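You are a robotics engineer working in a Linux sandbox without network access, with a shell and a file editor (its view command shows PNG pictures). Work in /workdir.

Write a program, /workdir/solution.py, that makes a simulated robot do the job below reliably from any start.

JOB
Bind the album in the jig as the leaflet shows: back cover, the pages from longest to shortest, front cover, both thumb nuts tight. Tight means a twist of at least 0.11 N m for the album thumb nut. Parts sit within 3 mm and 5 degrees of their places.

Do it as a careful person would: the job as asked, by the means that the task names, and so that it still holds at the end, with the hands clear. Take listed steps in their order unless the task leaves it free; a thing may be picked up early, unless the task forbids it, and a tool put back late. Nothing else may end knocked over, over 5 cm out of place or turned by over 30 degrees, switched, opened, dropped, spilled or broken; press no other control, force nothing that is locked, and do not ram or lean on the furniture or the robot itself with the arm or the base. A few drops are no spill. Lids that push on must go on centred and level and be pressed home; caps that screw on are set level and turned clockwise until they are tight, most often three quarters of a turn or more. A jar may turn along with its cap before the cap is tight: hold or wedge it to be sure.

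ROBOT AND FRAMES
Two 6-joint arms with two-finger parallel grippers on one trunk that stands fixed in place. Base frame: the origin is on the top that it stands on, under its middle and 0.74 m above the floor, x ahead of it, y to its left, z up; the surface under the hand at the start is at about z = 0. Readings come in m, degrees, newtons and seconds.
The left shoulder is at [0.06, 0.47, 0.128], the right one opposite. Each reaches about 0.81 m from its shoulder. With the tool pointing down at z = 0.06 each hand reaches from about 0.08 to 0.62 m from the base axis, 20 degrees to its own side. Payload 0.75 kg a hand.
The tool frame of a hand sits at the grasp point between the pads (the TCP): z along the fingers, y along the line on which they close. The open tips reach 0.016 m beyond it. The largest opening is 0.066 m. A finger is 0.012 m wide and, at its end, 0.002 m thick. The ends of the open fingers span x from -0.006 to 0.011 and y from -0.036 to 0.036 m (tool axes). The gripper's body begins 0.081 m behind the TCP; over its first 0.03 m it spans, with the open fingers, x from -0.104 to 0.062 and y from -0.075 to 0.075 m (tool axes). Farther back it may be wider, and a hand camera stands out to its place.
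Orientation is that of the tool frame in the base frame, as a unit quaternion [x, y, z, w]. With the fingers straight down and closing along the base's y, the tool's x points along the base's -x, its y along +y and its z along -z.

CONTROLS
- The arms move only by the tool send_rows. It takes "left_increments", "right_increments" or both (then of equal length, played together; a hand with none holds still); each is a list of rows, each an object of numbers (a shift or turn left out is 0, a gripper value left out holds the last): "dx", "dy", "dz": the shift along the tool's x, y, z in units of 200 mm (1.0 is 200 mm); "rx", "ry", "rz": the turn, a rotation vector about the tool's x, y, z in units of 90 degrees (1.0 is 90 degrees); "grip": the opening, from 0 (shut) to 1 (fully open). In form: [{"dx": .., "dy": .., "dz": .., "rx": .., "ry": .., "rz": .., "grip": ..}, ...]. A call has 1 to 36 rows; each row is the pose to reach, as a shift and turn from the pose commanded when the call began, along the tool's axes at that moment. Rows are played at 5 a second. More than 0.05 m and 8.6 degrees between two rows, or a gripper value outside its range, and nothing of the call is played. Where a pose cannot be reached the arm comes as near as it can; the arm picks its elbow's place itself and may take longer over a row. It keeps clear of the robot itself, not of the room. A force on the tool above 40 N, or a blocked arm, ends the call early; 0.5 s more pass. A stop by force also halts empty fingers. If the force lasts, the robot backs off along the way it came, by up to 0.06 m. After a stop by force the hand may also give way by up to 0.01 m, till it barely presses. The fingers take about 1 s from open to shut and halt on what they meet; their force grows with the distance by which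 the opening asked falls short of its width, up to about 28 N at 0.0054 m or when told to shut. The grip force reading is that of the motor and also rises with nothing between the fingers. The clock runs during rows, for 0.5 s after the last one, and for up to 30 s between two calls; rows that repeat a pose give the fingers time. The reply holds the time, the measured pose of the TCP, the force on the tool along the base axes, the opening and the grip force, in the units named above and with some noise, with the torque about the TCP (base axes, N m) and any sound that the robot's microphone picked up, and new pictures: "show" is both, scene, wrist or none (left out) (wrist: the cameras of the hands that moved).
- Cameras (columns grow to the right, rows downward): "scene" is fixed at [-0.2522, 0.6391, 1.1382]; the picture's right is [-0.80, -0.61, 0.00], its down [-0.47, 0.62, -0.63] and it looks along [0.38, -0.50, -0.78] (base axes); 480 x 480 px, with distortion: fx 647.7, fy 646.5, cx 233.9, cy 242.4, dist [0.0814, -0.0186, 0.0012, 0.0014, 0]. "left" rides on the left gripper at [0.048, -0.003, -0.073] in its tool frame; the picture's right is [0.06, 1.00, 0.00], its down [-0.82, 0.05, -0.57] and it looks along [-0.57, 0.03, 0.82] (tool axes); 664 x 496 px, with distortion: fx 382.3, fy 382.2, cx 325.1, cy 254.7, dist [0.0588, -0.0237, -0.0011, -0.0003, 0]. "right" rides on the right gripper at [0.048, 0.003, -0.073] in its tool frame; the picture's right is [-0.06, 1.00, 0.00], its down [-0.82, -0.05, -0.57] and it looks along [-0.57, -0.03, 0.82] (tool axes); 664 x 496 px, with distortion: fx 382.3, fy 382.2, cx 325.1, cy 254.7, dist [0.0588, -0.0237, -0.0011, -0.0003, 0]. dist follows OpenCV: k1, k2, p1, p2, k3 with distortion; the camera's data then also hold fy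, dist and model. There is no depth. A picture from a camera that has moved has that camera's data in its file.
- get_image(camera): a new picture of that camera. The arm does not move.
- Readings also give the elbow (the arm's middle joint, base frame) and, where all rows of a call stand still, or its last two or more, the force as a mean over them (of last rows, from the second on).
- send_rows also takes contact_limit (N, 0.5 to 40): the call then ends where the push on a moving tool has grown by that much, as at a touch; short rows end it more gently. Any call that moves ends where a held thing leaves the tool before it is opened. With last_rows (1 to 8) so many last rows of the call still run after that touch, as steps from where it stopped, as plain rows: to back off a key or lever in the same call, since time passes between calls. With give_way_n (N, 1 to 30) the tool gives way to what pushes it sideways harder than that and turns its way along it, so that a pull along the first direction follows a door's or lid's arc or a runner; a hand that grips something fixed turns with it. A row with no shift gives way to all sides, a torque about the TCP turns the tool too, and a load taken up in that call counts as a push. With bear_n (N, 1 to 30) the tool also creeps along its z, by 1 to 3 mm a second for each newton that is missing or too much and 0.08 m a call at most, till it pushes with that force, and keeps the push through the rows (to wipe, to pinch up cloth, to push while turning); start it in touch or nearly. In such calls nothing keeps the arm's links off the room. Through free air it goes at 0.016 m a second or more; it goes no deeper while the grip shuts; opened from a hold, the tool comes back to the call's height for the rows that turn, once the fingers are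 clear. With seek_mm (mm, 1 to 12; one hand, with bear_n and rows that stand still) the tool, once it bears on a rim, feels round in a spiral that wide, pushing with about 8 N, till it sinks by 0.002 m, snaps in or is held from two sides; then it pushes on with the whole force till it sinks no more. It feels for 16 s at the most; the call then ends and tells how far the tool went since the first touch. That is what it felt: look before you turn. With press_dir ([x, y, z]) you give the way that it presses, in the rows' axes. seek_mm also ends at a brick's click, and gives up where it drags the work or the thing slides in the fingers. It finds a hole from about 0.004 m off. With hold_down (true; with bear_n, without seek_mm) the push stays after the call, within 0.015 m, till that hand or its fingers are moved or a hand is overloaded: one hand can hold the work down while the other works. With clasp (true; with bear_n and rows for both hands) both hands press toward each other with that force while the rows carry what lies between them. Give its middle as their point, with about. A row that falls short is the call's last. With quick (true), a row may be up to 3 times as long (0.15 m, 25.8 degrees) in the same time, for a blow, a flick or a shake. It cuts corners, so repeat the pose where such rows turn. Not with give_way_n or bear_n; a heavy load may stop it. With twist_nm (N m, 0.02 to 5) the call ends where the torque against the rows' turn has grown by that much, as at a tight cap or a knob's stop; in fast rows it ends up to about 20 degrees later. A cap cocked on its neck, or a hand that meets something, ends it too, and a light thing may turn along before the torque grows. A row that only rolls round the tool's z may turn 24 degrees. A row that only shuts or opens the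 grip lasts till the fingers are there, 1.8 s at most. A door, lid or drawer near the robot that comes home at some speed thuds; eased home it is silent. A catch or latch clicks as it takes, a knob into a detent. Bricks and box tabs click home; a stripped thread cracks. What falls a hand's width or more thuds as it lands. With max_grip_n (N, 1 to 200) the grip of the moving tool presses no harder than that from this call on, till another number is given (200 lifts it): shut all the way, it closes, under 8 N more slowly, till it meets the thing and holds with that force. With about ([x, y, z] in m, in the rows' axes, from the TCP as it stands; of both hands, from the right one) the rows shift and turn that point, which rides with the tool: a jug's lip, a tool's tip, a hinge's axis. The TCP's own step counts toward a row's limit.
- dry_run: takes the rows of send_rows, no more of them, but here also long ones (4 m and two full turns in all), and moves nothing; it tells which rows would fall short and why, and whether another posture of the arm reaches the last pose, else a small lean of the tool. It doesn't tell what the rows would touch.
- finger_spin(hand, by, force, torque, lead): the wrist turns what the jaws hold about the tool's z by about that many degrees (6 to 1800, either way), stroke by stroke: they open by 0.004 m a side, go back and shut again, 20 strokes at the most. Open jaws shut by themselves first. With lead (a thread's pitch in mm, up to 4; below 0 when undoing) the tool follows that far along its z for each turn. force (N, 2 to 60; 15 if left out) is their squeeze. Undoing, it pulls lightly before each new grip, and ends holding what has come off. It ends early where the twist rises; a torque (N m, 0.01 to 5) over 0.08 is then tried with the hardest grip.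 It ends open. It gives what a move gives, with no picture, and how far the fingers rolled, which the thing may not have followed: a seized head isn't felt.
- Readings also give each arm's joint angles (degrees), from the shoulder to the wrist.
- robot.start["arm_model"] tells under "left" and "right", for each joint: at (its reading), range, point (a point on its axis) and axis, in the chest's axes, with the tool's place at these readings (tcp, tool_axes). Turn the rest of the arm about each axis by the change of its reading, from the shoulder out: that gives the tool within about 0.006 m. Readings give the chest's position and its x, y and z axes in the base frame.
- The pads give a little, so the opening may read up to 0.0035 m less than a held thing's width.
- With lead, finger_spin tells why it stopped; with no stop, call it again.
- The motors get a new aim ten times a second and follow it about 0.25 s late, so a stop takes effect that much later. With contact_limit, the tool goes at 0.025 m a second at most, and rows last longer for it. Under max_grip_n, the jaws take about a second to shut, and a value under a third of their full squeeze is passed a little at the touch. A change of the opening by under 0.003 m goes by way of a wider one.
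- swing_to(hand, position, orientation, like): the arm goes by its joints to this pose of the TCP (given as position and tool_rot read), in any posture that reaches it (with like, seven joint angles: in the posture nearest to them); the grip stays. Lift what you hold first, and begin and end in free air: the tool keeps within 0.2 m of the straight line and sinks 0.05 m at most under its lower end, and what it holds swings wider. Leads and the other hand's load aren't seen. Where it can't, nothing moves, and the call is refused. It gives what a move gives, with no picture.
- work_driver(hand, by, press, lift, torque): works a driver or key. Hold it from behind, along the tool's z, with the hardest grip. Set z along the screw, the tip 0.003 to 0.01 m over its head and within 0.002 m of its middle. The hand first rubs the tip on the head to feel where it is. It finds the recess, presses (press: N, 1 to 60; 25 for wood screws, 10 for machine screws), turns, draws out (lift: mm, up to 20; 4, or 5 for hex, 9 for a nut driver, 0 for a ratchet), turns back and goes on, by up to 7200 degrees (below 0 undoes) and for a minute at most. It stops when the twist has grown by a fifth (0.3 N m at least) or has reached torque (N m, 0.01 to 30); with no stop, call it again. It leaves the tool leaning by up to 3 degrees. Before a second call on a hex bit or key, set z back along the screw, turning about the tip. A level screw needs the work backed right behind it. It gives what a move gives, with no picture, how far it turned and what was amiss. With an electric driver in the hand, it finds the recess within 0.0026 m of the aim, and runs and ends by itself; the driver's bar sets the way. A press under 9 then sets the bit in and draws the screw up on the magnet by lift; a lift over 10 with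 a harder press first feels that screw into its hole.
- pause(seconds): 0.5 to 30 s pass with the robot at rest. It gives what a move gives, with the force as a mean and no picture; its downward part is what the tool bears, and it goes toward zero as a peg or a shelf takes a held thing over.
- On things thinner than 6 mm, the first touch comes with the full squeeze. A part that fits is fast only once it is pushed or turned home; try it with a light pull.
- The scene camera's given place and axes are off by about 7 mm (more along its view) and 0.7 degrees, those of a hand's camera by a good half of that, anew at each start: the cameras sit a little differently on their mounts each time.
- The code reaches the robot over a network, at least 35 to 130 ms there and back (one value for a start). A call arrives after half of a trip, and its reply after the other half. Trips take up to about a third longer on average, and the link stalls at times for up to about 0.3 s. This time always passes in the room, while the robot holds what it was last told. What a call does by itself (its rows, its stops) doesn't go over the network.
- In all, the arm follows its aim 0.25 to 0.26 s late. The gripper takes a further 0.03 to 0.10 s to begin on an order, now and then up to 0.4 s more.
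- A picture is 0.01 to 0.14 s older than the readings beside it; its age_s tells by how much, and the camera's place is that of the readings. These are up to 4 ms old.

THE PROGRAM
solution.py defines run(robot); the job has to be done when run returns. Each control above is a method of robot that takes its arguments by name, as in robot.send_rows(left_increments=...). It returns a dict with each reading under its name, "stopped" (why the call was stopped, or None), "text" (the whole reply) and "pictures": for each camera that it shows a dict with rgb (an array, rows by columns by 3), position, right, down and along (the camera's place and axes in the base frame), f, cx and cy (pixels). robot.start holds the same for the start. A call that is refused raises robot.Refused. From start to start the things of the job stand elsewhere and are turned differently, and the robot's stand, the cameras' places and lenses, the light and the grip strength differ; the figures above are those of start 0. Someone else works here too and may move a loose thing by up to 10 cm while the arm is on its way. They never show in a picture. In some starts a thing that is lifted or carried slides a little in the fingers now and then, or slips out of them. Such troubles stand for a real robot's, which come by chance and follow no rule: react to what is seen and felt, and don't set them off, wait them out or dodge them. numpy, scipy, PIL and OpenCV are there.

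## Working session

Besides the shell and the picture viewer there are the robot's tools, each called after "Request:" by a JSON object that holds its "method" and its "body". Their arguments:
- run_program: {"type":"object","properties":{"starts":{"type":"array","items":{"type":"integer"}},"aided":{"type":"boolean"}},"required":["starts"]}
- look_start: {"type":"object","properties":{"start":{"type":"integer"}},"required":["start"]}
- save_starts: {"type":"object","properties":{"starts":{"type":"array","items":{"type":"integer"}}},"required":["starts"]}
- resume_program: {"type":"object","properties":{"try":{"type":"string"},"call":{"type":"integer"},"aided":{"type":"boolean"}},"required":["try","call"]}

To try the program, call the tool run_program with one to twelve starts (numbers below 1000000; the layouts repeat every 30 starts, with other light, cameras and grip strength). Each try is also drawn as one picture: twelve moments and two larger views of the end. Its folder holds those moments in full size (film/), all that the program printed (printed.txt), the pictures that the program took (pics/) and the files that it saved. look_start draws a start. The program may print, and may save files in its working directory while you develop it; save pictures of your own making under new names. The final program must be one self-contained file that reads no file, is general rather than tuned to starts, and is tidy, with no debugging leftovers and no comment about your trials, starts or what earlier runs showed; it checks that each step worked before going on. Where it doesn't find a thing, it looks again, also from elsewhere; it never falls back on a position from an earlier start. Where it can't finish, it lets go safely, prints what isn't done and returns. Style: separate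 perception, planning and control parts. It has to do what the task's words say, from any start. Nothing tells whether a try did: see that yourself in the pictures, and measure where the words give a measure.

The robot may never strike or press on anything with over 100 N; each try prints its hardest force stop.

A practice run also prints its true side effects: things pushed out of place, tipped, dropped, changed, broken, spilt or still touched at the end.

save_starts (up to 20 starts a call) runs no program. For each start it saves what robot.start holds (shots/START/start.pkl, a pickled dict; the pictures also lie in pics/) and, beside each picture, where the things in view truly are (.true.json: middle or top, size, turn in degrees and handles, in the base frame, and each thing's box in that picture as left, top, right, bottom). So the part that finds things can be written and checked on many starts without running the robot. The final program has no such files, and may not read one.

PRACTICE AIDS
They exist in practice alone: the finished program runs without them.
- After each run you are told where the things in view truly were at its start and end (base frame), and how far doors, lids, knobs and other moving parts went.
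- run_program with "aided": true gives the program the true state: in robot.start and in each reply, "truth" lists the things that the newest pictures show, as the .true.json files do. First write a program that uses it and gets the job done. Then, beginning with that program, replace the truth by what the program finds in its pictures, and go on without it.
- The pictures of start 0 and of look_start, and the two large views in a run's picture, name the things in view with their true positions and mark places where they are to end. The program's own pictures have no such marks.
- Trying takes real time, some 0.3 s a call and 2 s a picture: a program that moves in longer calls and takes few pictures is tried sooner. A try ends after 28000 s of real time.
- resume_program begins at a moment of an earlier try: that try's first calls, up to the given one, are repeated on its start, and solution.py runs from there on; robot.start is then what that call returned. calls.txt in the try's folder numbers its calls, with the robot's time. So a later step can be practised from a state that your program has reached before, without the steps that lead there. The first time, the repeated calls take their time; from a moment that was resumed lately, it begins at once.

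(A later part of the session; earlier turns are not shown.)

```bash
cd /workdir && cat src/50_planning.py src/60_control.py
```

```text
# ======================================================================================
# Planning: where each part goes, and which hand takes it how
# ======================================================================================

FINGERTIP = 16.8 * MM                           # beyond the TCP
TIPS_UNDER_SHEET = 4.3 * MM
NUT_DEPTH = 21 * MM                             # from the TCP down to the held nut's underside
CARRY_HEIGHT = 80 * MM                          # of the lowest point of the hand and its load
VIEW_HEIGHT = 115 * MM
NUT_AHEAD = 0.5 * MM                            # along the tool's x: towards the middle of the pads
NUT_OPENING = 2 * NUT_RADIUS + 14 * MM
SWINGS = np.arange(-4, 4) * 45 * DEG
STROKE = 310 * DEG


def strain(model, *tools, reserve=1.0):
    """How near the poses together come to the limits of an arm; infinite where one leaves too little reserve."""
    kinematics, q = model.kinematics, model.readings_for(np.array(tools))
    room = np.minimum(q - kinematics.limits[0], kinematics.limits[1] - q).min(-1)
    bend = q[..., 2] * kinematics.sense[2] - kinematics.crook
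    costs = np.maximum(0, 1 - room / (25 * DEG)) ** 2 + 4 * np.maximum(0, 1 - bend / (50 * DEG)) ** 2
    return np.where((room < 5 * DEG * reserve) | (bend < 16 * DEG * reserve), np.inf, costs).sum(0)


def lowest_tip(tool, gap):
    """The height of the lowest corner of the fingertips."""
    corners = np.array(box((-1 * MM, 11 * MM), (-gap / 2, gap / 2), [FINGERTIP]))
    return (tool[..., 2, :3] @ corners.T).min(-1) + tool[..., 2, 3]


class Grip:
    """An arm and the pose of its fingers in the part's frame.

    A sheet is tipped by the lean while it is put down. A nut that stands on a face is taken with the swing."""

    def __init__(self, side, tool, cost, lean=0.0, swing=0.0):
        self.side, self.tool, self.cost, self.lean, self.swing = side, tool, cost, lean, swing


def resting(thing, model, swing=0.0):
    """A thing's pose as an arm is to take it: level if it nearly is, a nut swung round from facing out."""
    at = thing.pose
    if not thing.is_round:
        return flat(at, at[2, 3]) if lean_of(at) < 3 * DEG else at
    if lean_of(at) > 45 * DEG:
        return level(*at[:3, 3], np.arctan2(at[1, 2], at[0, 2])) @ turn("y", np.pi / 2)
    return facing_out(model, at[:3, 3]) @ turn("z", swing) @ turn("y", 0 if is_upright(at) else np.pi)


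def facing_out(model, point):
    x, y, _ = point - model.kinematics.shoulder
    return level(*point, np.arctan2(y, x))


def sheet_place(scene, sheet, heading):
    """Where a sheet belongs: the back cover in the jig about this way round, the others with holes round the posts."""
    if sheet is scene.sheets[0]:
        jig = flat(scene.album.pose, sheet.seat)
        return jig @ turn("z", 0 if np.cos(heading_of(jig) - heading) > 0 else np.pi)
    first, second = scene.post_tips()[:, :2]
    x, y = second - first
    return level(*(first + second) / 2, sheet.seat, np.arctan2(y, x)) @ shift(*-binding_points(sheet).mean(0))


def tipped(place, lean):
    """The place, tipped about the line of the holes."""
    return place @ shift(y=HOLES_FROM_MIDDLE) @ turn("x", lean) @ shift(y=-HOLES_FROM_MIDDLE)


def entry_height(sheet):
    """The height at which a sheet on its way down meets the posts' tips or the jig's corners."""
    return BED_TOP + (POST_TOP if sheet.holes else 5 * MM)


def release_height(sheet, tool, lean):
    """How low a tipped sheet can go: onto the jig's bed, or till the fingers that hold it are near the album."""
    tip = tipped(np.eye(4), lean)
    if not sheet.holes:
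        return sheet.seat - min(0, apply(tip, (0, -BED_WIDTH / 2, 0))[2])
    return sheet.seat + 1.5 * MM - min(lowest_tip(tip @ tool, SHEET_WIDTH), apply(tip, sheet.corners())[:, 2].min())


def plan_sheet(models, sheet, place):
    """The easiest grip with which one arm can take a sheet across its width and lower it at the place."""
    flip, along, pitch = np.array(list(product((0, np.pi), np.arange(-18, 19, 9) * MM, np.arange(-20, 26, 5) * DEG))).T
    tools = pose(pos=np.outer(along, (1, 0, 0))) @ turn("z", flip) @ turn("y", np.pi - pitch)
    tools = tools @ shift(z=TIPS_UNDER_SHEET - FINGERTIP)
    tools[:, 2, 3] -= lowest_tip(tools, SHEET_WIDTH) + TIPS_UNDER_SHEET
    awkward = (pitch / (15 * DEG)) ** 2 + ((along - binding_points(sheet)[:, 0].mean() / 3) / (25 * MM)) ** 2
    grips = []
    for lean in np.array([0, 5, -5, 10, -10, 15, -15]) * DEG:
        low = tipped(place, lean)
        high = raised(low, CARRY_HEIGHT + 5 * MM - place[2, 3])
        unthreaded = max(0, release_height(sheet, tools[0], lean) + 4 * MM - entry_height(sheet))
        for side, model in models.items():
            start = resting(sheet, model)
            costs = strain(model, *[at @ tools for at in (high, low, start, raised(start, 70 * MM))]) + awkward
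            costs += (lean / (6 * DEG)) ** 2 + (unthreaded / MM) ** 2
            grips.append(Grip(side, tools[costs.argmin()], costs.min(), lean))
    return min(grips, key=lambda grip: grip.cost)


def crowding(models, scene, nut, tools):
    """Infinite where a hand that is open for a nut would touch other things, a board's rails or the robot; else 0."""
    fingers = np.vstack([finger_outline(NUT_OPENING, side) for side in (-1, 1)])
    body = np.array(box(np.linspace(-104, 62, 5), np.linspace(-75, 75, 5), [-81]) + [(70, 0, -65)]) * MM
    points = np.vstack([fingers, body]) @ np.swapaxes(tools[..., :3, :3], -1, -2) + tools[..., None, :3, 3]
    tops = 1 - cast(scene.placed(nut), points * (1, 1, 0) + (0, 0, 1), np.array([0, 0, -1.0]))[0]
    tops[..., len(fingers):] = np.maximum(tops[..., len(fingers):], RAIL_TOP)
    for foot, radius in [(np.zeros(3), 50 * MM)] + [(model.kinematics.shoulder, 90 * MM) for model in models.values()]:
        tops[np.linalg.norm((points - foot)[..., :2], axis=-1) < radius] = np.inf
    return np.where((points[..., 2] > tops + 2 * MM).all(-1), 0, np.inf)


def picking_costs(models, scene, nut, side, tools):
    """For each grip on a nut, the cost of taking it from the best side, and the swing to that side."""
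    starts = np.array([resting(nut, models[side], swing) for swing in SWINGS])[:, None] @ tools
    costs = strain(models[side], starts, starts @ shift(z=-80 * MM)) + crowding(models, scene, nut, starts)
    costs += (SWINGS[:, None] / (45 * DEG)) ** 2
    return costs.min(0), SWINGS[costs.argmin(0)]


def plan_nut(models, scene, nut, target):
    """The easiest grip with which one arm can take an upright nut and set it down at a point."""
    pitches = np.arange(-15, 31, 5) * DEG
    tools = np.array([hand_pose(0, 0, NUT_DEPTH - FINGERTIP + lead / 2, 0, pitch) @ shift(x=-lead, z=-FINGERTIP)
                      for pitch, lead in zip(pitches, 8 * MM * np.maximum(0, np.sin(pitches)))])
    grips = []
    for side, model in models.items():
        costs, swings = picking_costs(models, scene, nut, side, tools)
        ends = facing_out(model, target) @ tools
        costs += strain(model, ends, raised(ends, CARRY_HEIGHT - target[2])) + (pitches / (15 * DEG)) ** 2
        grips.append(Grip(side, tools[costs.argmin()], costs.min(), swing=swings[costs.argmin()]))
    return min(grips, key=lambda grip: grip.cost)


def plan_righting(models, scene, nut):
    """The easiest grip that turns a toppled nut by a quarter towards upright, and the hand's pose to let it go.

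    The hand pitches from one side to the other; the nut falls the last bit by itself."""
    tilt, shorts = (np.pi / 2, (10, 20, 30)) if lean_of(nut.pose) > 45 * DEG else (np.pi, (5, 10, 15))
    head = shift(z=(COLLAR_HEIGHT + NUT_HEIGHT) / 2)
    flip, pitch = np.array(list(product((0, np.pi), np.arange(-40, 46, 5) * DEG))).T
    tools = head @ turn("y", -tilt) @ turn("z", flip) @ turn("y", np.pi - pitch) @ shift(-2 * MM, 0, -13.5 * MM)
    spots = [nut.ground()] + ([] if nut.home is None else [flat(nut.home, nut.home[2, 3])])
    plans = []
    for side, model in models.items():
        taking, swings = picking_costs(models, scene, nut, side, tools)
        for spot, short in product(spots, np.array(shorts) * DEG):
            places = raised(spot, 11.5 * MM) @ turn("z", SWINGS) @ turn("y", tilt - np.pi / 2 + short) @ inv(head)
            ends = places[:, None] @ tools
            costs = taking + strain(model, ends, raised(ends, 70 * MM)) + (pitch / (30 * DEG)) ** 2
            costs += (np.arccos(-ends[..., 2, 2]) / (30 * DEG)) ** 2 + (short / (15 * DEG)) ** 2
            costs += (spot is not spots[-1]) * (np.inf if scene.over_album(spot) else 2)
            costs[np.isfinite(costs)] += crowding(models, scene, nut, ends[np.isfinite(costs)])
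            k, j = np.unravel_index(costs.argmin(), costs.shape)
            plans.append((Grip(side, tools[j], costs[k, j], swing=swings[j]), ends[k, j]))
    return min(plans, key=lambda plan: plan[0].cost)


def plan_post(models, scene, nut):
    """The number of the free post that suits a nut best, while the other nut gets the other one."""
    tips = scene.post_tips()
    free = [k for k in (0, 1) if k not in scene.on_post.values()]
    others = [other for other in scene.nuts if other is not nut and other.landmark and len(free) == 2]
    return min(free, key=lambda k: sum(min(plan_nut(models, scene, one, tips[post]).cost, 100)
                                       for one, post in zip([nut] + others, (k, 1 - k))))


def screwing_pose(model, point):
    """Fingers straight down round a nut that stands at this point, the wrist turned back for a stroke."""
    return facing_out(model, point) @ hand_pose(0, 0, NUT_DEPTH + 1.5 * MM, STROKE / 2) @ shift(x=-NUT_AHEAD)


def screwing_side(models, tip):
    """The arm that reaches best to screw a nut down on the post with this tip, and its strain."""
    tools = {side: screwing_pose(model, tip) for side, model in models.items()}
    return min((strain(models[side], raised(tool, -10 * MM), raised(tool, 22 * MM)), side)
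               for side, tool in tools.items())[::-1]


def free_turn(nut):
    """How far a nut on its post can be turned before it may meet the cover."""
    return (nut.pose[2, 3] - nut.seat - 1.2 * MM) / THREAD_PITCH * 2 * np.pi


def plan_album(models, scene):
    """The album's heading: flush end to the left as in the leaflet, if the arms can work well that way."""
    def cost(heading):
        first = flat(scene.album.pose) @ turn("z", heading - heading_of(scene.album.pose))
        posts = binding_points(scene.sheets[0])
        costs = [screwing_side(models, apply(first, (x, y, BED_TOP + POST_TOP)))[1] for x, y in posts]
        for sheet in scene.sheets:
            if sheet.landmark:
                place = first @ shift(*(posts - binding_points(sheet))[0], sheet.seat)
                costs.append(plan_sheet(models, sheet, place).cost / 4)
        return np.minimum(costs, 100).sum() + 3 * np.sin(heading)

    return min((heading_of(scene.album.pose) + flip for flip in (0, np.pi)), key=cost)


def views_from(model, tool, points, slopes):
    """Poses in reach, level with a tool pose, that show a point in one of these directions; the nearest first.

    A direction is given by its slopes against the fingers: ahead of the camera, and aside."""
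    camera = (tool @ model.mount)[:3, 3]
    poses = []
    for point, (ahead, aside) in product(points, slopes):
        ray = tool[:3, :3] @ (-ahead, aside, 1)
        poses.append(shift(*(point - camera - ray * (point - camera)[2] / ray[2])) @ tool)
    poses.sort(key=lambda other: distance(other, tool))
    poses = [tool + share * (other - tool) for share in (1, 0.7, 0.4) for other in poses]
    return [other for other in poses if np.isfinite(strain(model, other))] + [tool]


def mirrored(side, x, y, z, heading, pitch):
    """A hand's pose that is given for the left arm, in metres and degrees."""
    s = 1 if side == "left" else -1
    return hand_pose(x, s * y, z, s * heading * DEG, pitch * DEG)


def survey_poses(side):
    """Views over an arm's half of the table, with the wrist in many postures."""
    return [mirrored(side, *view) for view in (
        (0.19, 0.36, 0.23, 0, -12), (0.18, 0.17, 0.23, 0, -12), (0.28, 0.10, 0.19, -90, -5),
        (0.27, 0.16, 0.16, 60, -10), (0.28, 0.38, 0.19, 25, -15))]


def search_poses(models, near):
    """Pairs of an arm and a pose to look from: round the point where a thing was last, then over the whole table."""
    pairs = []
    for side in sorted(models, key=lambda side: np.linalg.norm(models[side].kinematics.shoulder - near)):
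        model = models[side]
        for swing, back, height in ((0, 0.06, 0.17), (-50, 0.05, 0.14), (50, 0.05, 0.14)):
            ground = flat(facing_out(model, near)) @ turn("z", swing * DEG)
            pairs.append((side, ground @ hand_pose(-back, 0, height, 0)))
    rows = [(0.3, y) for y in (0.04, 0.2, 0.36, 0.52)] + [(0.16, y) for y in (0.6, 0.3, 0.15, 0.0)]
    pairs += [(side, mirrored(side, x, y, 0.2, 0, -12)) for side in dict(pairs) for x, y in rows]
    return [(side, tool) for side, tool in pairs if np.isfinite(strain(models[side], tool))]


def parking_pose(side):
    return mirrored(side, 0.28, 0.47, 0.2, 0, 0)


# ======================================================================================
# Control: moving one arm to true poses through its soft, sticky joints
# ======================================================================================

class Trouble(Exception):
    """A step did not work out."""


class Arm:
    TRAIL = np.array([0.18, 0.47, 0.36, 0.08, 0.08, 0.25]) * DEG            # of a moving joint behind its aim
    ONWARD_ERROR = np.array([0.03, 0.04, 0.05, 0.05, 0.05, 0.1]) * DEG      # of a step that keeps its way
    REVERSAL_ERROR = np.array([0.06, 0.2, 0.15, 0.12, 0.12, 0.2]) * DEG
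    LEARNING = np.array([0.7, 0.5, 0.5, 0.5, 0.5, 0.7])
    CARE = spread(0.4, 1.5, 0.3, 0.4)                                       # errors of the fingers that weigh alike
    FULL_OPENING = 66 * MM

    def __init__(self, robot, side):
        self.robot, self.side = robot, side
        start = robot.start
        self.kinematics = Kinematics(start["arm_model"][side], np.array(start["chest position"]))
        self.read(start)
        picture = start["pictures"][side]
        axes = Rotation.from_matrix(np.array([picture[key] for key in ("right", "down", "along")]).T)
        mount = inv(self.kinematics.forward(self.q)) @ pose(axes.as_matrix(), picture["position"])
        self.model = ArmModel(self.kinematics, mount)
        self.aim, self.way, self.bias = self.q.copy(), np.zeros(6), np.zeros(6)
        self.white, self.parked = None, False

    def read(self, reply):
        rotation = Rotation.from_quat(reply[self.side + "_tool_rot"]).as_matrix()
        self.q = self.kinematics.inverse(pose(rotation, reply[self.side + "_position"]))
        self.gap = reply[self.side + "_finger_gap"]
        self.twist = -rotation[:, 2] @ reply[self.side + "_torque"]
        return reply

    def tool(self):
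        return self.model.tool(self.q)

    def rest(self, seconds):
        self.read(self.robot.pause(seconds=seconds))

    def picture(self):
        self.rest(0.5)
        return View(self.robot.get_image(camera=self.side)["pictures"][self.side])

    def shot(self, view, q, gap):
        view.sort_materials(self.white, inv(self.model.mount), gap)
        return Shot(self.model, q, view)

    def look(self):
        view = self.picture()
        return self.shot(view, self.q, self.gap)

    def send(self, rows, **options):
        self.parked = False
        try:
            reply = self.read(self.robot.send_rows(**{self.side + "_increments": rows}, **options))
        except self.robot.Refused as reason:
            raise Trouble(f"a move of the {self.side} arm was refused: {reason}")
        if reply["stopped"]:
            self.aim, self.way = self.q.copy(), np.zeros(6)
            raise Trouble(f"the {self.side} arm stopped: {reply['stopped']}")

    def follow(self, path, **options):
        """Leads the aim through up to 36 poses."""
        rows = unstep(inv(self.kinematics.forward(self.aim)) @ path)
        for before, row in zip(rows, rows[1:]):
            if before[3:] @ row[3:] < -1:
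                row[3:] -= 2 * np.pi * unit(row[3:])
        rows /= np.repeat((0.2, 90 * DEG), 3)
        self.send([dict(zip(("dx", "dy", "dz", "rx", "ry", "rz"), map(float, row))) for row in rows], **options)
        self.aim = self.kinematics.inverse(path[-1])

    def set_opening(self, gap):
        self.send([{"grip": float(np.clip(gap / self.FULL_OPENING, 0, 1))}] * 2)

    def drive(self, aim, stride):
        """Moves the aim there in a straight line, easing in and out, by at most this much a row."""
        origin = self.aim
        ends = self.kinematics.forward(np.array([origin, aim]))
        swing = abs(aim - origin)[[0, 3, 5]].sum() + abs((aim - origin)[[1, 2, 4]].sum())
        length = max(distance(*ends) / stride, swing / (7 * DEG))
        shares = np.interp(np.linspace(0, 1, int(length * 1.25) + 2)[1:], (0, 0.2, 0.8, 1), (0, 0.125, 0.875, 1))
        path = self.kinematics.forward(origin + shares[:, None] * (aim - origin))
        path[:, :3, 3] = ends[0, :3, 3] + shares[:, None] * (ends[1] - ends[0])[:3, 3]
        path = np.concatenate([path, path[-1:]])
        for first in range(0, len(path), 36):
            self.follow(path[first:first + 36])

    def lag(self, q, way):
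        """How far the joints rest behind their aims after moving this way; the shoulder's lag goes with its load."""
        angles = q * self.kinematics.sense
        load = np.sin(angles[1] + self.kinematics.crook) + np.sin(angles[1] + angles[2])
        lag = self.TRAIL * way
        lag[1] = load * (lag[1] - 1.05 * DEG * self.kinematics.sense[1])
        return lag

    def goal_for(self, tool):
        """Joint readings for a pose, and which joints are to move.

        A joint stays put where that promises less error, unless it has to turn that way for going down anyhow."""
        exact = self.model.readings_for(tool)
        down = self.model.readings_for(raised(tool, -10 * MM)) - exact
        tips = self.kinematics.forward(exact + 1e-6 * np.eye(7, 6, -1)) @ shift(z=FINGERTIP)
        slopes = (unstep(inv(tips[0]) @ tips[1:]) / 1e-6 / self.CARE).T
        choices = []
        for moving in map(np.array, product((False, True), repeat=6)):
            change = np.where(moving, 0, self.q - exact)
            change[moving] = -np.linalg.pinv(slopes[:, moving]) @ slopes @ change
            way = np.sign(exact + change - self.q)
            onward = (way == self.way) | (way * down > 0.1 * DEG)
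            errors = slopes * np.where(onward, self.ONWARD_ERROR, self.REVERSAL_ERROR) * moving
            cost = np.linalg.norm(np.r_[slopes @ change, errors.ravel(), change / (3 * DEG)])
            choices.append((cost, exact + change, moving))
        return min(choices, key=lambda choice: choice[0])[1:]

    def move(self, tool, stride=35 * MM):
        """One move to a pose. Each joint's aim leads by its lag, and by what else it has lately fallen short."""
        goal, moving = self.goal_for(tool)
        self.bias += self.LEARNING * (self.aim - self.q - self.lag(self.q, self.way) - self.bias)
        self.way = np.where(moving, np.sign(goal - self.q), self.way)
        lead = np.clip(self.bias + self.lag(goal, self.way), -2.5 * DEG, 2.5 * DEG)
        self.drive(np.where(moving, goal + lead, self.aim), stride)

    def miss(self, tool):
        """How far the fingers are beside a pose, a turn counting at 30 mm, and how far above it."""
        now = self.tool()
        beside = np.hypot(np.linalg.norm((now - tool)[:2, 3]), 30 * MM * np.linalg.norm(unstep(inv(now) @ tool)[3:]))
        return beside, now[2, 3] - tool[2, 3]

    def lower(self, tool, stride=7 * MM):
        """Goes down to a pose in short, corrected steps; returns how far above it something held the hand up."""
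        stuck = 0
        while stuck < 2:
            height = self.miss(tool)[1]
            if height < 1 * MM:
                break
            wanted = height / np.ceil(height / stride)
            self.move(raised(tool, height - wanted), 8 * MM)
            stuck = stuck + 1 if height - self.miss(tool)[1] < 0.3 * wanted else 0
        return self.miss(tool)[1]

    def line_up(self, tool, tolerance):
        """Creeps down towards a pose until the fingers are right above it. Joints that keep their way run true."""
        for _ in range(4):
            self.lower(raised(tool, 5 * MM))
            for _ in range(6):
                beside, height = self.miss(tool)
                if beside < tolerance:
                    return
                if height < 0.5 * MM:
                    break
                self.move(raised(tool, height - 1.5 * MM))
            self.move(raised(tool, 20 * MM))
        raise Trouble(f"the {self.side} hand could not be lined up")

    def rise(self, height):
        """Lifts the TCP straight up to at least this height."""
        tool = self.tool()
        if tool[2, 3] < height - 3 * MM:
            self.move(raised(tool, height - tool[2, 3]), 15 * MM)

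    def withdraw(self, gap):
        """Opens the fingers this far, draws them up and then opens them fully."""
        self.set_opening(gap)
        self.rise(VIEW_HEIGHT)
        if gap < self.FULL_OPENING:
            self.set_opening(self.FULL_OPENING)

    def travel(self, tool, depth=FINGERTIP):
        """Goes to a pose in free air; depth is how far the fingers or their load reach down below the TCP."""
        if np.linalg.norm((self.tool() - tool)[:2, 3]) > 15 * MM:
            self.rise(CARRY_HEIGHT + depth)
        self.move(tool)

    def park(self):
        if not self.parked:
            self.travel(parking_pose(self.side))
            self.parked = True


class Stroke:
    """One turn of the wrist round a nut, to and fro.

    The wrist's lead bears the weight of the camera, so it turns with the hand; the arm's lead does not."""

    PUSH, REST = 5.5 * MM, 2 * MM   # how far the aim lies beyond the fingers: to press a little, or not

    def __init__(self, arm):
        self.arm, self.angle, self.sunk = arm, 0.0, 0.0
        self.lead = arm.aim - arm.q - arm.lag(arm.q, arm.way) + arm.lag(arm.q, 0)
        self.start = arm.kinematics.forward(arm.q)
        self.sag = inv(self.start) @ arm.kinematics.forward(arm.q + self.lead * (0, 0, 0, 1, 1, 0))

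    def go(self, angles, depths):
        kinematics = self.arm.kinematics
        poses = self.start @ turn("z", np.array(angles)) @ pose(pos=np.outer(depths, (0, 0, 1))) @ self.sag
        aims = kinematics.inverse(poses) + self.lead * (1, 1, 1, 0, 0, 0)
        self.angle, self.arm.way = angles[-1], np.zeros(6)
        self.arm.follow(kinematics.forward(aims), quick=True)

    def steps_to(self, angle):
        return np.linspace(self.angle, angle, int(abs(angle - self.angle) / (22 * DEG)) + 2)[1:]

    def turn_free(self, angle):
        """Turns the open fingers to this angle; returns the twist that is read."""
        angles = self.steps_to(angle)
        self.go(angles, np.full(len(angles), self.sunk + self.REST))
        return self.arm.twist

    def screw(self, angle):
        """Turns clockwise by this much and follows the thread with a light push; returns the twist that is read."""
        angles = self.steps_to(self.angle + angle)
        depths = angles / (2 * np.pi) * THREAD_PITCH
        self.sunk = depths[-1]
        self.go(angles, depths + self.PUSH)
        return self.arm.twist

    def let_go(self):
        self.turn_free(self.angle)
        self.arm.set_opening(NUT_OPENING)
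```

```bash
cd /workdir && cat src/70_job.py; cat dev/debug.py; ls dev view tools
```

```text
# ======================================================================================
# The job
# ======================================================================================

ATTEMPTS = 7
TIGHT = 0.11                # N m


class Binder:
    def __init__(self, robot):
        self.arms = {side: Arm(robot, side) for side in ("left", "right")}
        self.models = {side: arm.model for side, arm in self.arms.items()}
        self.scene = Scene()
        self.heading = None         # of the album
        self.holder, self.way_back = None, None
        self.to_do = self.scene.sheets + self.scene.nuts

    def use(self, side):
        """The arm of this side, with the other one out of its way."""
        self.arms["right" if side == "left" else "left"].park()
        return self.arms[side]

    # ---- looking ----

    def survey(self):
        shots = []
        for side in ("right", "left"):
            arm, taken = self.use(side), []
            for tool in survey_poses(side):
                arm.travel(tool)
                taken.append((arm.picture(), arm.q, arm.gap))
            arm.white = np.median([view.white() for view, _, _ in taken], 0)
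            arm.model.mount = fit_fingers([(view, gap) for view, _, gap in taken], arm.model.mount)
            shots += [arm.shot(*entry) for entry in taken]
        self.scene.first_sight(shots)
        for thing in self.scene.things:
            any(thing.landmark or self.scene.find(shot, thing) for shot in shots)

    def locate(self, thing):
        """Looks for a thing from one place after another, unless it is known where it is."""
        if thing.landmark:
            return
        near = np.array([0.25, 0, 0]) if thing.pose is None else thing.pose[:3, 3]
        for side, tool in search_poses(self.models, near):
            arm = self.use(side)
            arm.travel(tool)
            if self.scene.find(arm.look(), thing):
                return
        raise Trouble(f"the {thing.name} is not found")

    def see(self, thing, shots, afresh=False):
        """Makes sure that one of the pictures shows a thing about where it was."""
        before = thing.pose
        if not any(thing.landmark and thing in self.scene.notice(shot, thing if afresh else None) for shot in shots):
            thing.lose()
            raise Trouble(f"the {thing.name} is not seen where it was")
        if distance(before, thing.pose) > 10 * MM:
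            raise Trouble(f"the {thing.name} has moved")

    def see_album(self, arm, tool):
        """Measures the album with the empty hand, held as it will be for the next part."""
        scene = self.scene
        middle = scene.post_tips().mean(0) if len(scene.album.posts) else scene.album.pose[:3, 3]
        arm.travel(views_from(arm.model, raised(tool, VIEW_HEIGHT - tool[2, 3]), [middle], [(0.42, 0)])[0])
        self.see(scene.album, [arm.look()], afresh=True)

    def see_album_again(self, tools):
        """Checks on the album past the held part, from the first of these poses that shows it."""
        def shots():
            for tool in tools[:3]:
                if self.scene.album.landmark:
                    self.carry(tool)
                    yield self.see_held()

        self.see(self.scene.album, shots())

    def see_held(self):
        shot = self.holder.look()
        if not self.scene.check_held(shot):
            raise Trouble(f"the {self.scene.held.name} is not seen in the fingers")
        return shot

    # ---- handling ----

    def pick(self, arm, thing, grip, way_back=None):
        """Takes a thing up. Unless told otherwise, it would be put back at its home."""
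        def tool():
            wanted = resting(thing, arm.model, grip.swing) @ grip.tool
            floor = thing.ground()[2, 3] if thing.is_round else 0.0
            return raised(wanted, max(0, floor - 1 * MM - lowest_tip(wanted, arm.gap)))

        def above(height):
            return tool() @ shift(z=height / tool()[2, 2]) if thing.is_round else raised(tool(), height)

        width = 2 * NUT_RADIUS if thing.is_round else SHEET_WIDTH
        arm.travel(above(max(70 * MM, CARRY_HEIGHT + FINGERTIP - tool()[2, 3])))
        self.see(thing, [arm.look()])
        arm.move(above(28 * MM), 20 * MM)
        shot = arm.look()
        self.see(thing, [shot])
        if thing.is_round:
            if not self.scene.check_attitude(shot, thing):
                raise Trouble(f"the {thing.name} lies another way up than it seemed")
            arm.set_opening(NUT_OPENING)
        arm.line_up(raised(tool(), (14 if thing.is_round else 8) * MM), 1.5 * MM)
        if arm.lower(tool()) > 7 * MM:
            raise Trouble(f"the fingers did not get down to the {thing.name}")
        held_at = inv(arm.tool()) @ resting(thing, arm.model, grip.swing)
        held_at[1, 3] = 0
        self.holder, self.way_back = arm, arm.tool()
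        if way_back is not None:
            self.way_back = way_back
        elif not self.scene.over_album(thing.pose):
            thing.home = resting(thing, arm.model, grip.swing)
        elif thing.home is not None and np.isfinite(strain(arm.model, thing.home @ inv(held_at))):
            self.way_back = thing.home @ inv(held_at)
        thing.lose()
        self.scene.held, self.scene.held_at = thing, held_at
        arm.set_opening(0)
        if not width - 6 * MM < arm.gap < width + 3 * MM:
            self.release()
            raise Trouble(f"the fingers did not close on the {thing.name}")
        arm.rise(arm.tool()[2, 3] + 20 * MM)
        self.see_held()

    def carry(self, tool):
        """Travels with the held part, keeping its lowest corner above everything."""
        load = apply(self.holder.tool() @ self.scene.held_at, self.scene.held.corners())
        self.holder.travel(tool, max(FINGERTIP, self.holder.tool()[2, 3] - load[:, 2].min()))

    def release(self):
        """Lets go and draws the hand up."""
        arm, thing = self.holder, self.scene.held
        thing.last_pose = arm.tool() @ self.scene.held_at
        self.holder, self.scene.held = None, None
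        arm.withdraw(NUT_OPENING if thing.is_round else arm.FULL_OPENING)

    def put_back(self):
        """Takes the held part back to where it lay, if it is still between the fingers, and opens them."""
        arm, tool = self.holder, self.way_back
        arm.rest(1.0)
        if arm.gap > 10 * MM:
            self.carry(raised(tool, max(70 * MM, CARRY_HEIGHT + FINGERTIP - tool[2, 3])))
            arm.move(raised(tool, 20 * MM), 20 * MM)
            arm.lower(raised(tool, 1 * MM))
        self.release()

    def recover(self):
        """Brings both hands back to open and empty."""
        if self.holder:
            self.put_back()
        for arm in self.arms.values():
            if arm.gap < arm.FULL_OPENING - 5 * MM:
                arm.withdraw(NUT_OPENING)

    # ---- the steps ----

    def stack(self, sheet):
        scene = self.scene
        self.locate(sheet)
        if not self.is_seated(sheet):
            if scene.over_album(sheet.pose) and sheet.home is not None:
                self.take_off(sheet)
            self.locate(scene.album)
            if self.heading is None:
                self.heading = plan_album(self.models, scene)
            grip = self.grip_for(sheet, self.place_of(sheet))
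            arm = self.use(grip.side)
            self.see_album(arm, self.place_of(sheet) @ grip.tool)
            self.pick(arm, sheet, grip)
            self.lay_in(arm, sheet, grip.lean)
            self.release()
            scene.check_at(arm.look(), sheet, self.place_of(sheet))
            if not self.is_seated(sheet):
                sheet.lose()
                raise Trouble(f"the {sheet.name} does not seem to be seated")
        scene.put_on_top(sheet, self.place_of(sheet))

    def place_of(self, sheet):
        return sheet_place(self.scene, sheet, self.heading)

    def grip_for(self, sheet, place):
        grip = plan_sheet(self.models, sheet, place)
        if not np.isfinite(grip.cost):
            raise Trouble(f"no arm can take the {sheet.name} to its place")
        return grip

    def is_seated(self, sheet):
        """Whether a sheet lies so that it cannot but be in the jig, or round both posts."""
        if not sheet.landmark or self.heading is None:
            return False
        off = unstep(inv(self.place_of(sheet)) @ sheet.pose)
        return (abs(off) < (spread(5, 3.5, 3.5, 4) if sheet.holes else spread(3.5, 1.8, 2.2, 3))).all()

    def take_off(self, sheet):
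        """Takes a sheet that lies amiss on the album back to where it came from."""
        grip = self.grip_for(sheet, sheet.home)
        self.pick(self.use(grip.side), sheet, grip)
        self.put_back()
        self.locate(sheet)

    def lay_in(self, arm, sheet, lean):
        """Lowers the held sheet into the jig or over the posts, to where it can be let go."""
        scene, entry = self.scene, entry_height(sheet)

        def wanted(height):
            return raised(tipped(self.place_of(sheet), lean), height - sheet.seat)

        def tool(height):
            return wanted(height) @ inv(scene.held_at)

        def follows(height):
            self.see_held()
            off = unstep(inv(wanted(height)) @ arm.tool() @ scene.held_at)
            return off[2] < 2.5 * MM and np.linalg.norm(off[3:5]) < 4 * DEG

        for _ in range(3):
            marks = scene.post_tips() if sheet.holes else apply(scene.album.pose, box((-0.085, 0.085), [0], [entry]))
            beside = [(0.24, -0.55), (0.24, 0.55)]
            self.see_album_again(views_from(arm.model, tool(CARRY_HEIGHT + 5 * MM), marks, beside))
            end = release_height(sheet, inv(scene.held_at), lean)
            if end > entry - 1.5 * MM or np.isinf(strain(arm.model, tool(entry), tool(entry + 20 * MM), reserve=0.5)):
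                raise Trouble(f"the {sheet.name} lies badly in the fingers")
            arm.move(tool(entry + 27 * MM))
            arm.lower(tool(entry + 13 * MM))
            self.see_held()
            arm.line_up(tool(entry + 3 * MM), 1.0 * MM)
            midway = max(entry - 6.5 * MM, end)
            arm.lower(tool(midway), 5 * MM)
            if follows(midway):
                arm.lower(tool(end), 9 * MM)
                return
            print(f"the {sheet.name} is caught; lifting it again")
            arm.rise(CARRY_HEIGHT + FINGERTIP)
            self.see_held()
        raise Trouble(f"the {sheet.name} does not go down")

    def fasten(self, nut):
        scene = self.scene
        self.locate(scene.album)
        if nut not in scene.on_post:
            self.locate(nut)
            for _ in range(2):
                if not is_upright(nut.pose):
                    self.turn_up(nut)
            if not is_upright(nut.pose):
                raise Trouble(f"the {nut.name} does not stand upright")
            if scene.post_under(nut) is None:
                self.set_on(nut)
            if scene.post_under(nut) is None:
                raise Trouble(f"the {nut.name} does not sit on a post")
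            scene.on_post[nut] = scene.post_under(nut)
        self.tighten(nut)

    def turn_up(self, nut):
        """Turns a toppled nut by a quarter: from its head onto its side, or from its side onto its collar."""
        grip, end = plan_righting(self.models, self.scene, nut)
        if np.isinf(grip.cost):
            raise Trouble(f"no arm can turn the {nut.name} upright")
        self.pick(self.use(grip.side), nut, grip, end)
        self.put_back()
        self.locate(nut)

    def set_on(self, nut):
        """Takes a nut and sets it on the tip of a post."""
        scene = self.scene
        post = plan_post(self.models, scene, nut)
        grip = plan_nut(self.models, scene, nut, scene.post_tips()[post])
        if not np.isfinite(grip.cost):
            raise Trouble(f"no arm reaches both the {nut.name} and its post")
        arm = self.use(grip.side)

        def place(height):
            """The nut's pose with its underside this high above the tip."""
            return raised(facing_out(arm.model, scene.post_tips()[post]), height)

        def tool(height):
            return place(height) @ pose(grip.tool[:3, :3]) @ shift(*-scene.held_at[:3, 3])

        self.see_album(arm, place(0) @ grip.tool)
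        self.pick(arm, nut, grip)
        for _ in range(3):
            self.see_album_again(views_from(arm.model, tool(28 * MM), [scene.post_tips()[post]], [(0.2, 0), (0.3, 0)]))
            arm.move(tool(27 * MM))
            arm.lower(tool(13 * MM))
            self.see_held()
            if lean_of(grip.tool @ scene.held_at) > 7 * DEG:
                raise Trouble(f"the {nut.name} lies askew in the fingers")
            arm.line_up(tool(2 * MM), 0.8 * MM)
            arm.lower(tool(-5.5 * MM), 3 * MM)
            self.see_held()
            if (arm.tool() @ scene.held_at - place(0))[2, 3] < -2.5 * MM:
                self.release()
                scene.check_at(arm.look(), nut, place(-4 * MM))
                return
            print(f"the {nut.name} has missed its post; lifting it again")
            arm.rise(CARRY_HEIGHT + NUT_DEPTH)
            self.see_held()
        raise Trouble(f"the {nut.name} does not go on its post")

    def see_on_post(self, arm, nut):
        """Measures a nut on its post; returns how far it is above its seat."""
        scene, shot = self.scene, arm.look()
        if nut not in scene.notice(shot, nut):
            nut.lose()
            scene.check_at(shot, nut, level(*scene.post_tips()[scene.on_post[nut]][:2], nut.seat + 3 * MM, 0))
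        if scene.post_under(nut) != scene.on_post[nut]:
            del scene.on_post[nut]
            raise Trouble(f"the {nut.name} is not seen on its post")
        return nut.pose[2, 3] - nut.seat

    def reach_round(self, arm, nut):
        """Brings the open fingers round a nut on its post."""
        for _ in range(5):
            self.see_on_post(arm, nut)
            tool = screwing_pose(arm.model, nut.pose[:3, 3])
            off = unstep(inv(tool) @ arm.tool())
            if (abs(off) < spread(1.8, 2.5, 1.3, 10)).all():
                return
            arm.rise(tool[2, 3] + 18 * MM)
            arm.line_up(raised(tool, 1 * MM), 1.2 * MM)
            arm.lower(tool)
        raise Trouble(f"the fingers do not get round the {nut.name}")

    def tighten(self, nut):
        """Screws a nut down stroke by stroke, and goes by the twist once it is near the cover."""
        scene = self.scene
        tip = scene.post_tips()[scene.on_post[nut]]
        side, cost = screwing_side(self.models, tip)
        if not np.isfinite(cost):
            raise Trouble(f"no arm reaches down to the {nut.name}")
        arm = self.use(side)
        arm.travel(raised(screwing_pose(arm.model, tip), 22 * MM))
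        arm.set_opening(NUT_OPENING)
        idle = Stroke(arm)
        friction = [idle.turn_free(angle) for angle in np.arange(1, 6) * 50 * DEG]
        idle.turn_free(0)
        wanted = 1.8 * TIGHT
        for _ in range(16):
            self.reach_round(arm, nut)
            stroke = Stroke(arm)
            arm.set_opening(0)
            if not abs(arm.gap - 2 * NUT_RADIUS) < 4 * MM:
                raise Trouble(f"the fingers did not close on the {nut.name}")
            if free_turn(nut) > 0:
                friction.append(stroke.screw(min(free_turn(nut), STROKE)))
            twist = self.wind(stroke, np.median(friction), wanted)
            stroke.let_go()
            if twist > wanted:
                arm.withdraw(NUT_OPENING)
                return
            if twist > 0:
                wanted = max(0.9 * wanted, 1.1 * TIGHT)
            stroke.turn_free(0)
        raise Trouble(f"the {nut.name} does not get tight")

    def wind(self, stroke, friction, wanted):
        """Turns a nut until it takes the wanted twist or the fingers slip; returns that twist, or 0 if it runs free."""
        twists = [0.0]
        while stroke.angle < STROKE - 5 * DEG:
            twists.append(stroke.screw(15 * DEG) - friction)
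            twist = max(np.mean(twists[-2:]), 0.75 * twists[-1])
            if twist > wanted or min(twists[-4:]) > TIGHT / 2:
                return twist
        return 0.0

    def finish(self):
        for arm in self.arms.values():
            arm.park()

    def persist(self, action, *arguments):
        """Tries an action again and again, each time with open and empty hands; tells whether it worked."""
        for _ in range(ATTEMPTS):
            try:
                self.recover()
                action(*arguments)
                return True
            except Trouble as trouble:
                print(trouble)
        return False

    def bind(self):
        if self.persist(self.survey):
            while self.to_do and self.persist(self.fasten if self.to_do[0].is_round else self.stack, self.to_do[0]):
                self.to_do.pop(0)
        self.persist(self.finish)
        if self.to_do:
            print("not done:", ", ".join(part.name for part in self.to_do))


def run(robot):
    Binder(robot).bind()


# ---- development logger (not part of the final program) ----
import pickle as _pk, time as _time, traceback as _tb
np.set_printoptions(linewidth=200, suppress=True, precision=2)
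_log = open("log.txt", "w", buffering=1); _LIMITS = globals().get("_LIMITS", (2000, 9)); _D = {"troubles": 0, "pics": 0, "t": 0, "calls": 0, "moves": [], "shots": []}
_U = spread(1, 1, 1, 1)
def _say(*a): print("[%5.1f c%d p%d]" % (_D["t"], _D["calls"], _D["pics"]), *a, file=_log)
def _p(t): return np.r_[t[:3, 3] / MM, heading_of(t) / DEG, lean_of(t) / DEG]
_print = print
def print(*a, **k):
    if "file" not in k: _say("PRINT", *a); _D["troubles"] += 1
    _print(*a, **k)
def _wrap(cls, name, after=None, before=None):
    if not hasattr(cls, name): return
    old = getattr(cls, name)
    def new(self, *a, **k):
        b = before(self, *a, **k) if before else None
        r = old(self, *a, **k)
        if after: after(self, r, b, *a, **k)
        return r
    setattr(cls, name, new)
class _Robot:
    def __init__(s, r): s._r = r; s.start = r.start; s.Refused = r.Refused
    def __getattr__(s, n):
        f = getattr(s._r, n)
        def g(**k):
            if _D["t"] - s.start["t"] > _LIMITS[0] or _D["troubles"] > _LIMITS[1]: raise RuntimeError("practice budget used up")
            r = f(**k); _D["calls"] += 1; _D["t"] = r.get("t", _D["t"]); _D["last"] = r if "left_position" in r else _D["last"]
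            if r["pictures"]: _D["pics"] += 1
            if r["stopped"] or n not in ("send_rows", "get_image", "pause"): _say(n, {a: b for a, b in k.items() if "incr" not in a}, "STOPPED" if r["stopped"] else "", r["stopped"])
            ex = [l for l in r["text"].split("\n") if not l.startswith(("t:", "left_", "right_", "chest", "truth")) and "joints allow" not in l and l.strip()]
            if ex and n != "get_image": _say("   TEXT", ex)
            if r.get("truth"): _D["truth"] = r["truth"]
            return r
        return g
def _mv(s, r, b, tool, *a, **k):
    goal = s.model.readings_for(tool); _D["moves"].append((s.side, _D["t"], b[0], b[1], goal, s.aim.copy(), s.q.copy()))
    e = s.tool() ; _say("  move", s.side[0], "to", _p(tool), "err", np.r_[(e - tool)[:3, 3] / MM, unstep(inv(tool) @ e)[3:] / DEG], "F", _D["last"][s.side + "_ft_force"])
_wrap(Arm, "move", _mv, lambda s, *a, **k: (s.aim.copy(), s.q.copy()))
_wrap(Arm, "set_opening", lambda s, r, b, g: _say("  opening", s.side[0], round(g / MM), "->", s.gap, _D["last"][s.side + "_grip_force"]))
_wrap(Arm, "lower", lambda s, r, b, *a, **k: _say("  lowered, left", round(r / MM, 1)))
_wrap(Arm, "follow", lambda s, r, b, path, **k: k and _say("  follow %d q6 %.1f twist %.3f" % (len(path), s.q[5] / DEG, s.twist), r, _p(s.tool()), "F", _D["last"][s.side + "_ft_force"], "gap", s.gap))
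_wrap(Binder, "see", lambda s, r, b, th, shots, **k: th is s.scene.album and _say("  album", _p((lambda x: x.model.camera(x.q) @ x.at)([x for x in s.scene.sightings if x.landmark is th.landmark][-1]))))
_wrap(Arm, "settle", lambda s, r, b, tool: _say("  settle", (s.tool() - tool)[:3, 3] / MM, "F", _D["last"][s.side + "_ft_force"]))
_wrap(Binder, "see_on_post", lambda s, r, b, arm, nut: _say("  on post", _p(nut.pose), "height %.1f" % (r / MM), "in hand", (inv(arm.tool()) @ nut.pose)[:3, 3] / MM, "off post", (nut.pose[:3, 3] - s.scene.post_tips()[s.scene.on_post[nut]]) / MM))
_fits = []
_wrap(Fit, "__init__", lambda s, r, b, view, thing, expected, doubt, others=(), *a, **k: _fits.append((s, view, thing, list(others), expected)))
_PAL = np.array([(110,110,110),(255,240,200),(110,60,30),(220,170,100),(140,50,180),(40,80,220),(30,160,60),(255,220,0),(255,120,0),(220,20,20),(0,0,0)], np.uint8)
def _draw(view):
    im = np.ascontiguousarray(view.rgb.astype(np.uint8))
    last = {}
    for e in _fits:
        if e[1] is view and (e[2].name not in last or e[0].count >= last[e[2].name][0].count): last[e[2].name] = e
    for f, v, th, oth, _ in last.values():
        P, px, n, m, sl = outline(v, th, f.at, oth)
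        if not len(P): continue
        o, ok = find_edges(v, px, n, m, 3)
        for a, k, e in zip(px, ok, o / sl): cv2.circle(im, tuple((a * 16).round().astype(int)), 20, (0, 255, 255) if k and abs(e) < 1.5 else (255, 0, 255), -1, cv2.LINE_AA, 4)
    cv2.imwrite("fit_%03d.jpg" % view.number, im[..., ::-1])
_wrap(Arm, "picture", lambda s, r, b: setattr(r, "number", _D["pics"]))
_wrap(Arm, "shot", lambda s, r, b, view, q, gap: _D["shots"].append((view.number, s.side, q, gap, s.white, s.model.mount)))
def _fl(n):
    for f, v, th, oth, ex in _fits[n:]:
        if f.in_view >= 12: _say("    fit", th.name, "%.2f %d/%d" % (f.share, f.count, f.in_view), "d", unstep(inv(ex) @ f.at) / _U, "sd", getattr(f, "doubt", _U * 0) / _U)
def _not(s, r, b, shot, *a):
    _fl(b[0]); _draw(shot.view); _say("  noticed", [(t.name, _p(t.pose)) for t in r if t is s.album or t.landmark not in b[2]], "misfits", np.array([x.misfit for x in s.sightings[b[1]:]])); del _fits[:-12]
_wrap(Scene, "notice", _not, lambda s, shot, *a: (len(_fits), len(s.sightings), [t.landmark for t in s.things]))
_wrap(Scene, "check_held", lambda s, r, b, shot: (_fl(b), _draw(shot.view), _say("  held", r, unstep(inv(hand_pose(0, 0, 0, 0)) @ inv(s.held_at)) / _U)), lambda s, shot: len(_fits))
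_wrap(Scene, "check_at", lambda s, r, b, shot, *a: (_fl(b), _draw(shot.view), _say("  check_at", r)), lambda s, *a: len(_fits))
_wrap(Scene, "measure_posts", lambda s, r, b, shot: _say("  posts", (s.album.posts - binding_points(s.album)).ravel() / MM))
_wrap(Scene, "find", lambda s, r, b, shot, th: _say("  find", th.name, "pic", shot.view.number, r and _p(th.pose)))
def _fs(s, r, b, shots):
    for sh in shots: _draw(sh.view)
    _say("first sight", len(s.sightings), np.array([x.misfit for x in s.sightings]))
    for t in s.things: _say("   ", t.name, t.landmark and (_p(t.pose), sum(x.landmark is t.landmark for x in s.sightings)))
    _fits.clear()
_wrap(Scene, "first_sight", _fs)
def _cal(s):
    for h, m in s.models.items(): _say("cal", h, m.errors[:8] / DEG, m.errors[8:14] / MM, m.errors[14:] / DEG, "mount", m.mount[:3, 3] / MM, "white", s.arms[h].white)
_wrap(Binder, "survey", lambda s, r, b: _cal(s))
_wrap(Binder, "pick", None, lambda s, arm, th, grip, *a, **k: _say("PICK", th.name, arm.side, _p(th.pose), "grip", unstep(inv(hand_pose(0, 0, 0, 0)) @ grip.tool) / _U, "cost %.1f lean %.0f" % (grip.cost, grip.lean / DEG)))
_wrap(Binder, "__init__", lambda s, *a: _D.__setitem__("binder", s))
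import sys as _sys, types as _types
_m = _sys.modules["sol"] = _types.ModuleType("sol")
for _k, _v in list(globals().items()):
    if isinstance(_v, type) and _v.__module__ == Binder.__module__ and _v is not Binder: setattr(_m, _k, _v); _v.__module__ = "sol"
_m.Binder = Binder; Binder.__module__ = "sol"
def _dump(s):
    r = s.arms["left"].robot
    for a in s.arms.values(): a.robot = None
    _pk.dump(s, open("state_%04d.pkl" % _D["calls"], "wb"))
    for a in s.arms.values(): a.robot = r
for _n in ("stack", "set_on", "tighten"): _wrap(Binder, _n, None, lambda s, part: (_dump(s), _say("STEP", part.name)))
_run = run
if "_STATE" in globals():
    def _run(robot):
        import base64, zlib
        b = _D["binder"] = _pk.loads(zlib.decompress(base64.b64decode(_STATE))); _D["calls"] = _CALL; _D["last"] = robot.start
        for a in b.arms.values(): a.robot = robot
        if "_patch" in globals(): _patch(b)
        Binder.survey = lambda s: None
        b.bind()
def run(robot):
    t0 = _time.process_time()
    try: _run(_Robot(robot))
    except BaseException:
        _say(_tb.format_exc()); _print(_tb.format_exc()[-600:])
    b = _D.pop("binder"); _cal(b); _say("cpu", _time.process_time() - t0); _D.pop("last", None)
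    _pk.dump(_D, open("dbg.pkl", "wb"))
dev:
ctl_test.py
ctl_test2.py
ctl_test3.py
ctl_test4.py
debug.py
nut_test.py
nut_test2.py
nut_test3.py
nut_test4.py
nut_test5.py
patch1.py

tools:
base.py
cal1.py
cal2.py
cal3.py
col.py
db.py
ex1.py
ex2.py
ex3.py
ex4.py
fing.py
geo.py
jig1.py
kin.py
ld.py
lib.py
mont.py
nuts.sh
sub.py
summ.py
t1.py
t10.py
t11.py
t12.py
t13.py
t14.py
t2.py
t20.py
t21.py
t22.py
t23.py
t24.py
t3.py
t4.py
t5.py
t6.py
t7.py
t8.py
t9.py
tau.py
vis0.py

view:
a.png
e0_lboard.png
e1.py
e10_backtop.png
e11_backside.png
e12_lboard.png
e13_nut.png
e1_leaf.png
e2.py
e2_leaf2.png
e3.py
e3_jigtop.png
e4.py
e4_jigside.png
e5_jigend.png
e6_jigend2.png
e7_jigend3.png
e8_jiglow.png
g1.png
g2.png
g3.png
g4.png
g5.png
g6.png
jigT.pkl
m.png
src_v1
src_v2
src_v3
src_v4
src_v5
state.py
t1.py
t2.py
t3.py
t4.py
t5.py
t6.py
t7.py
t8.py
t9.py
```

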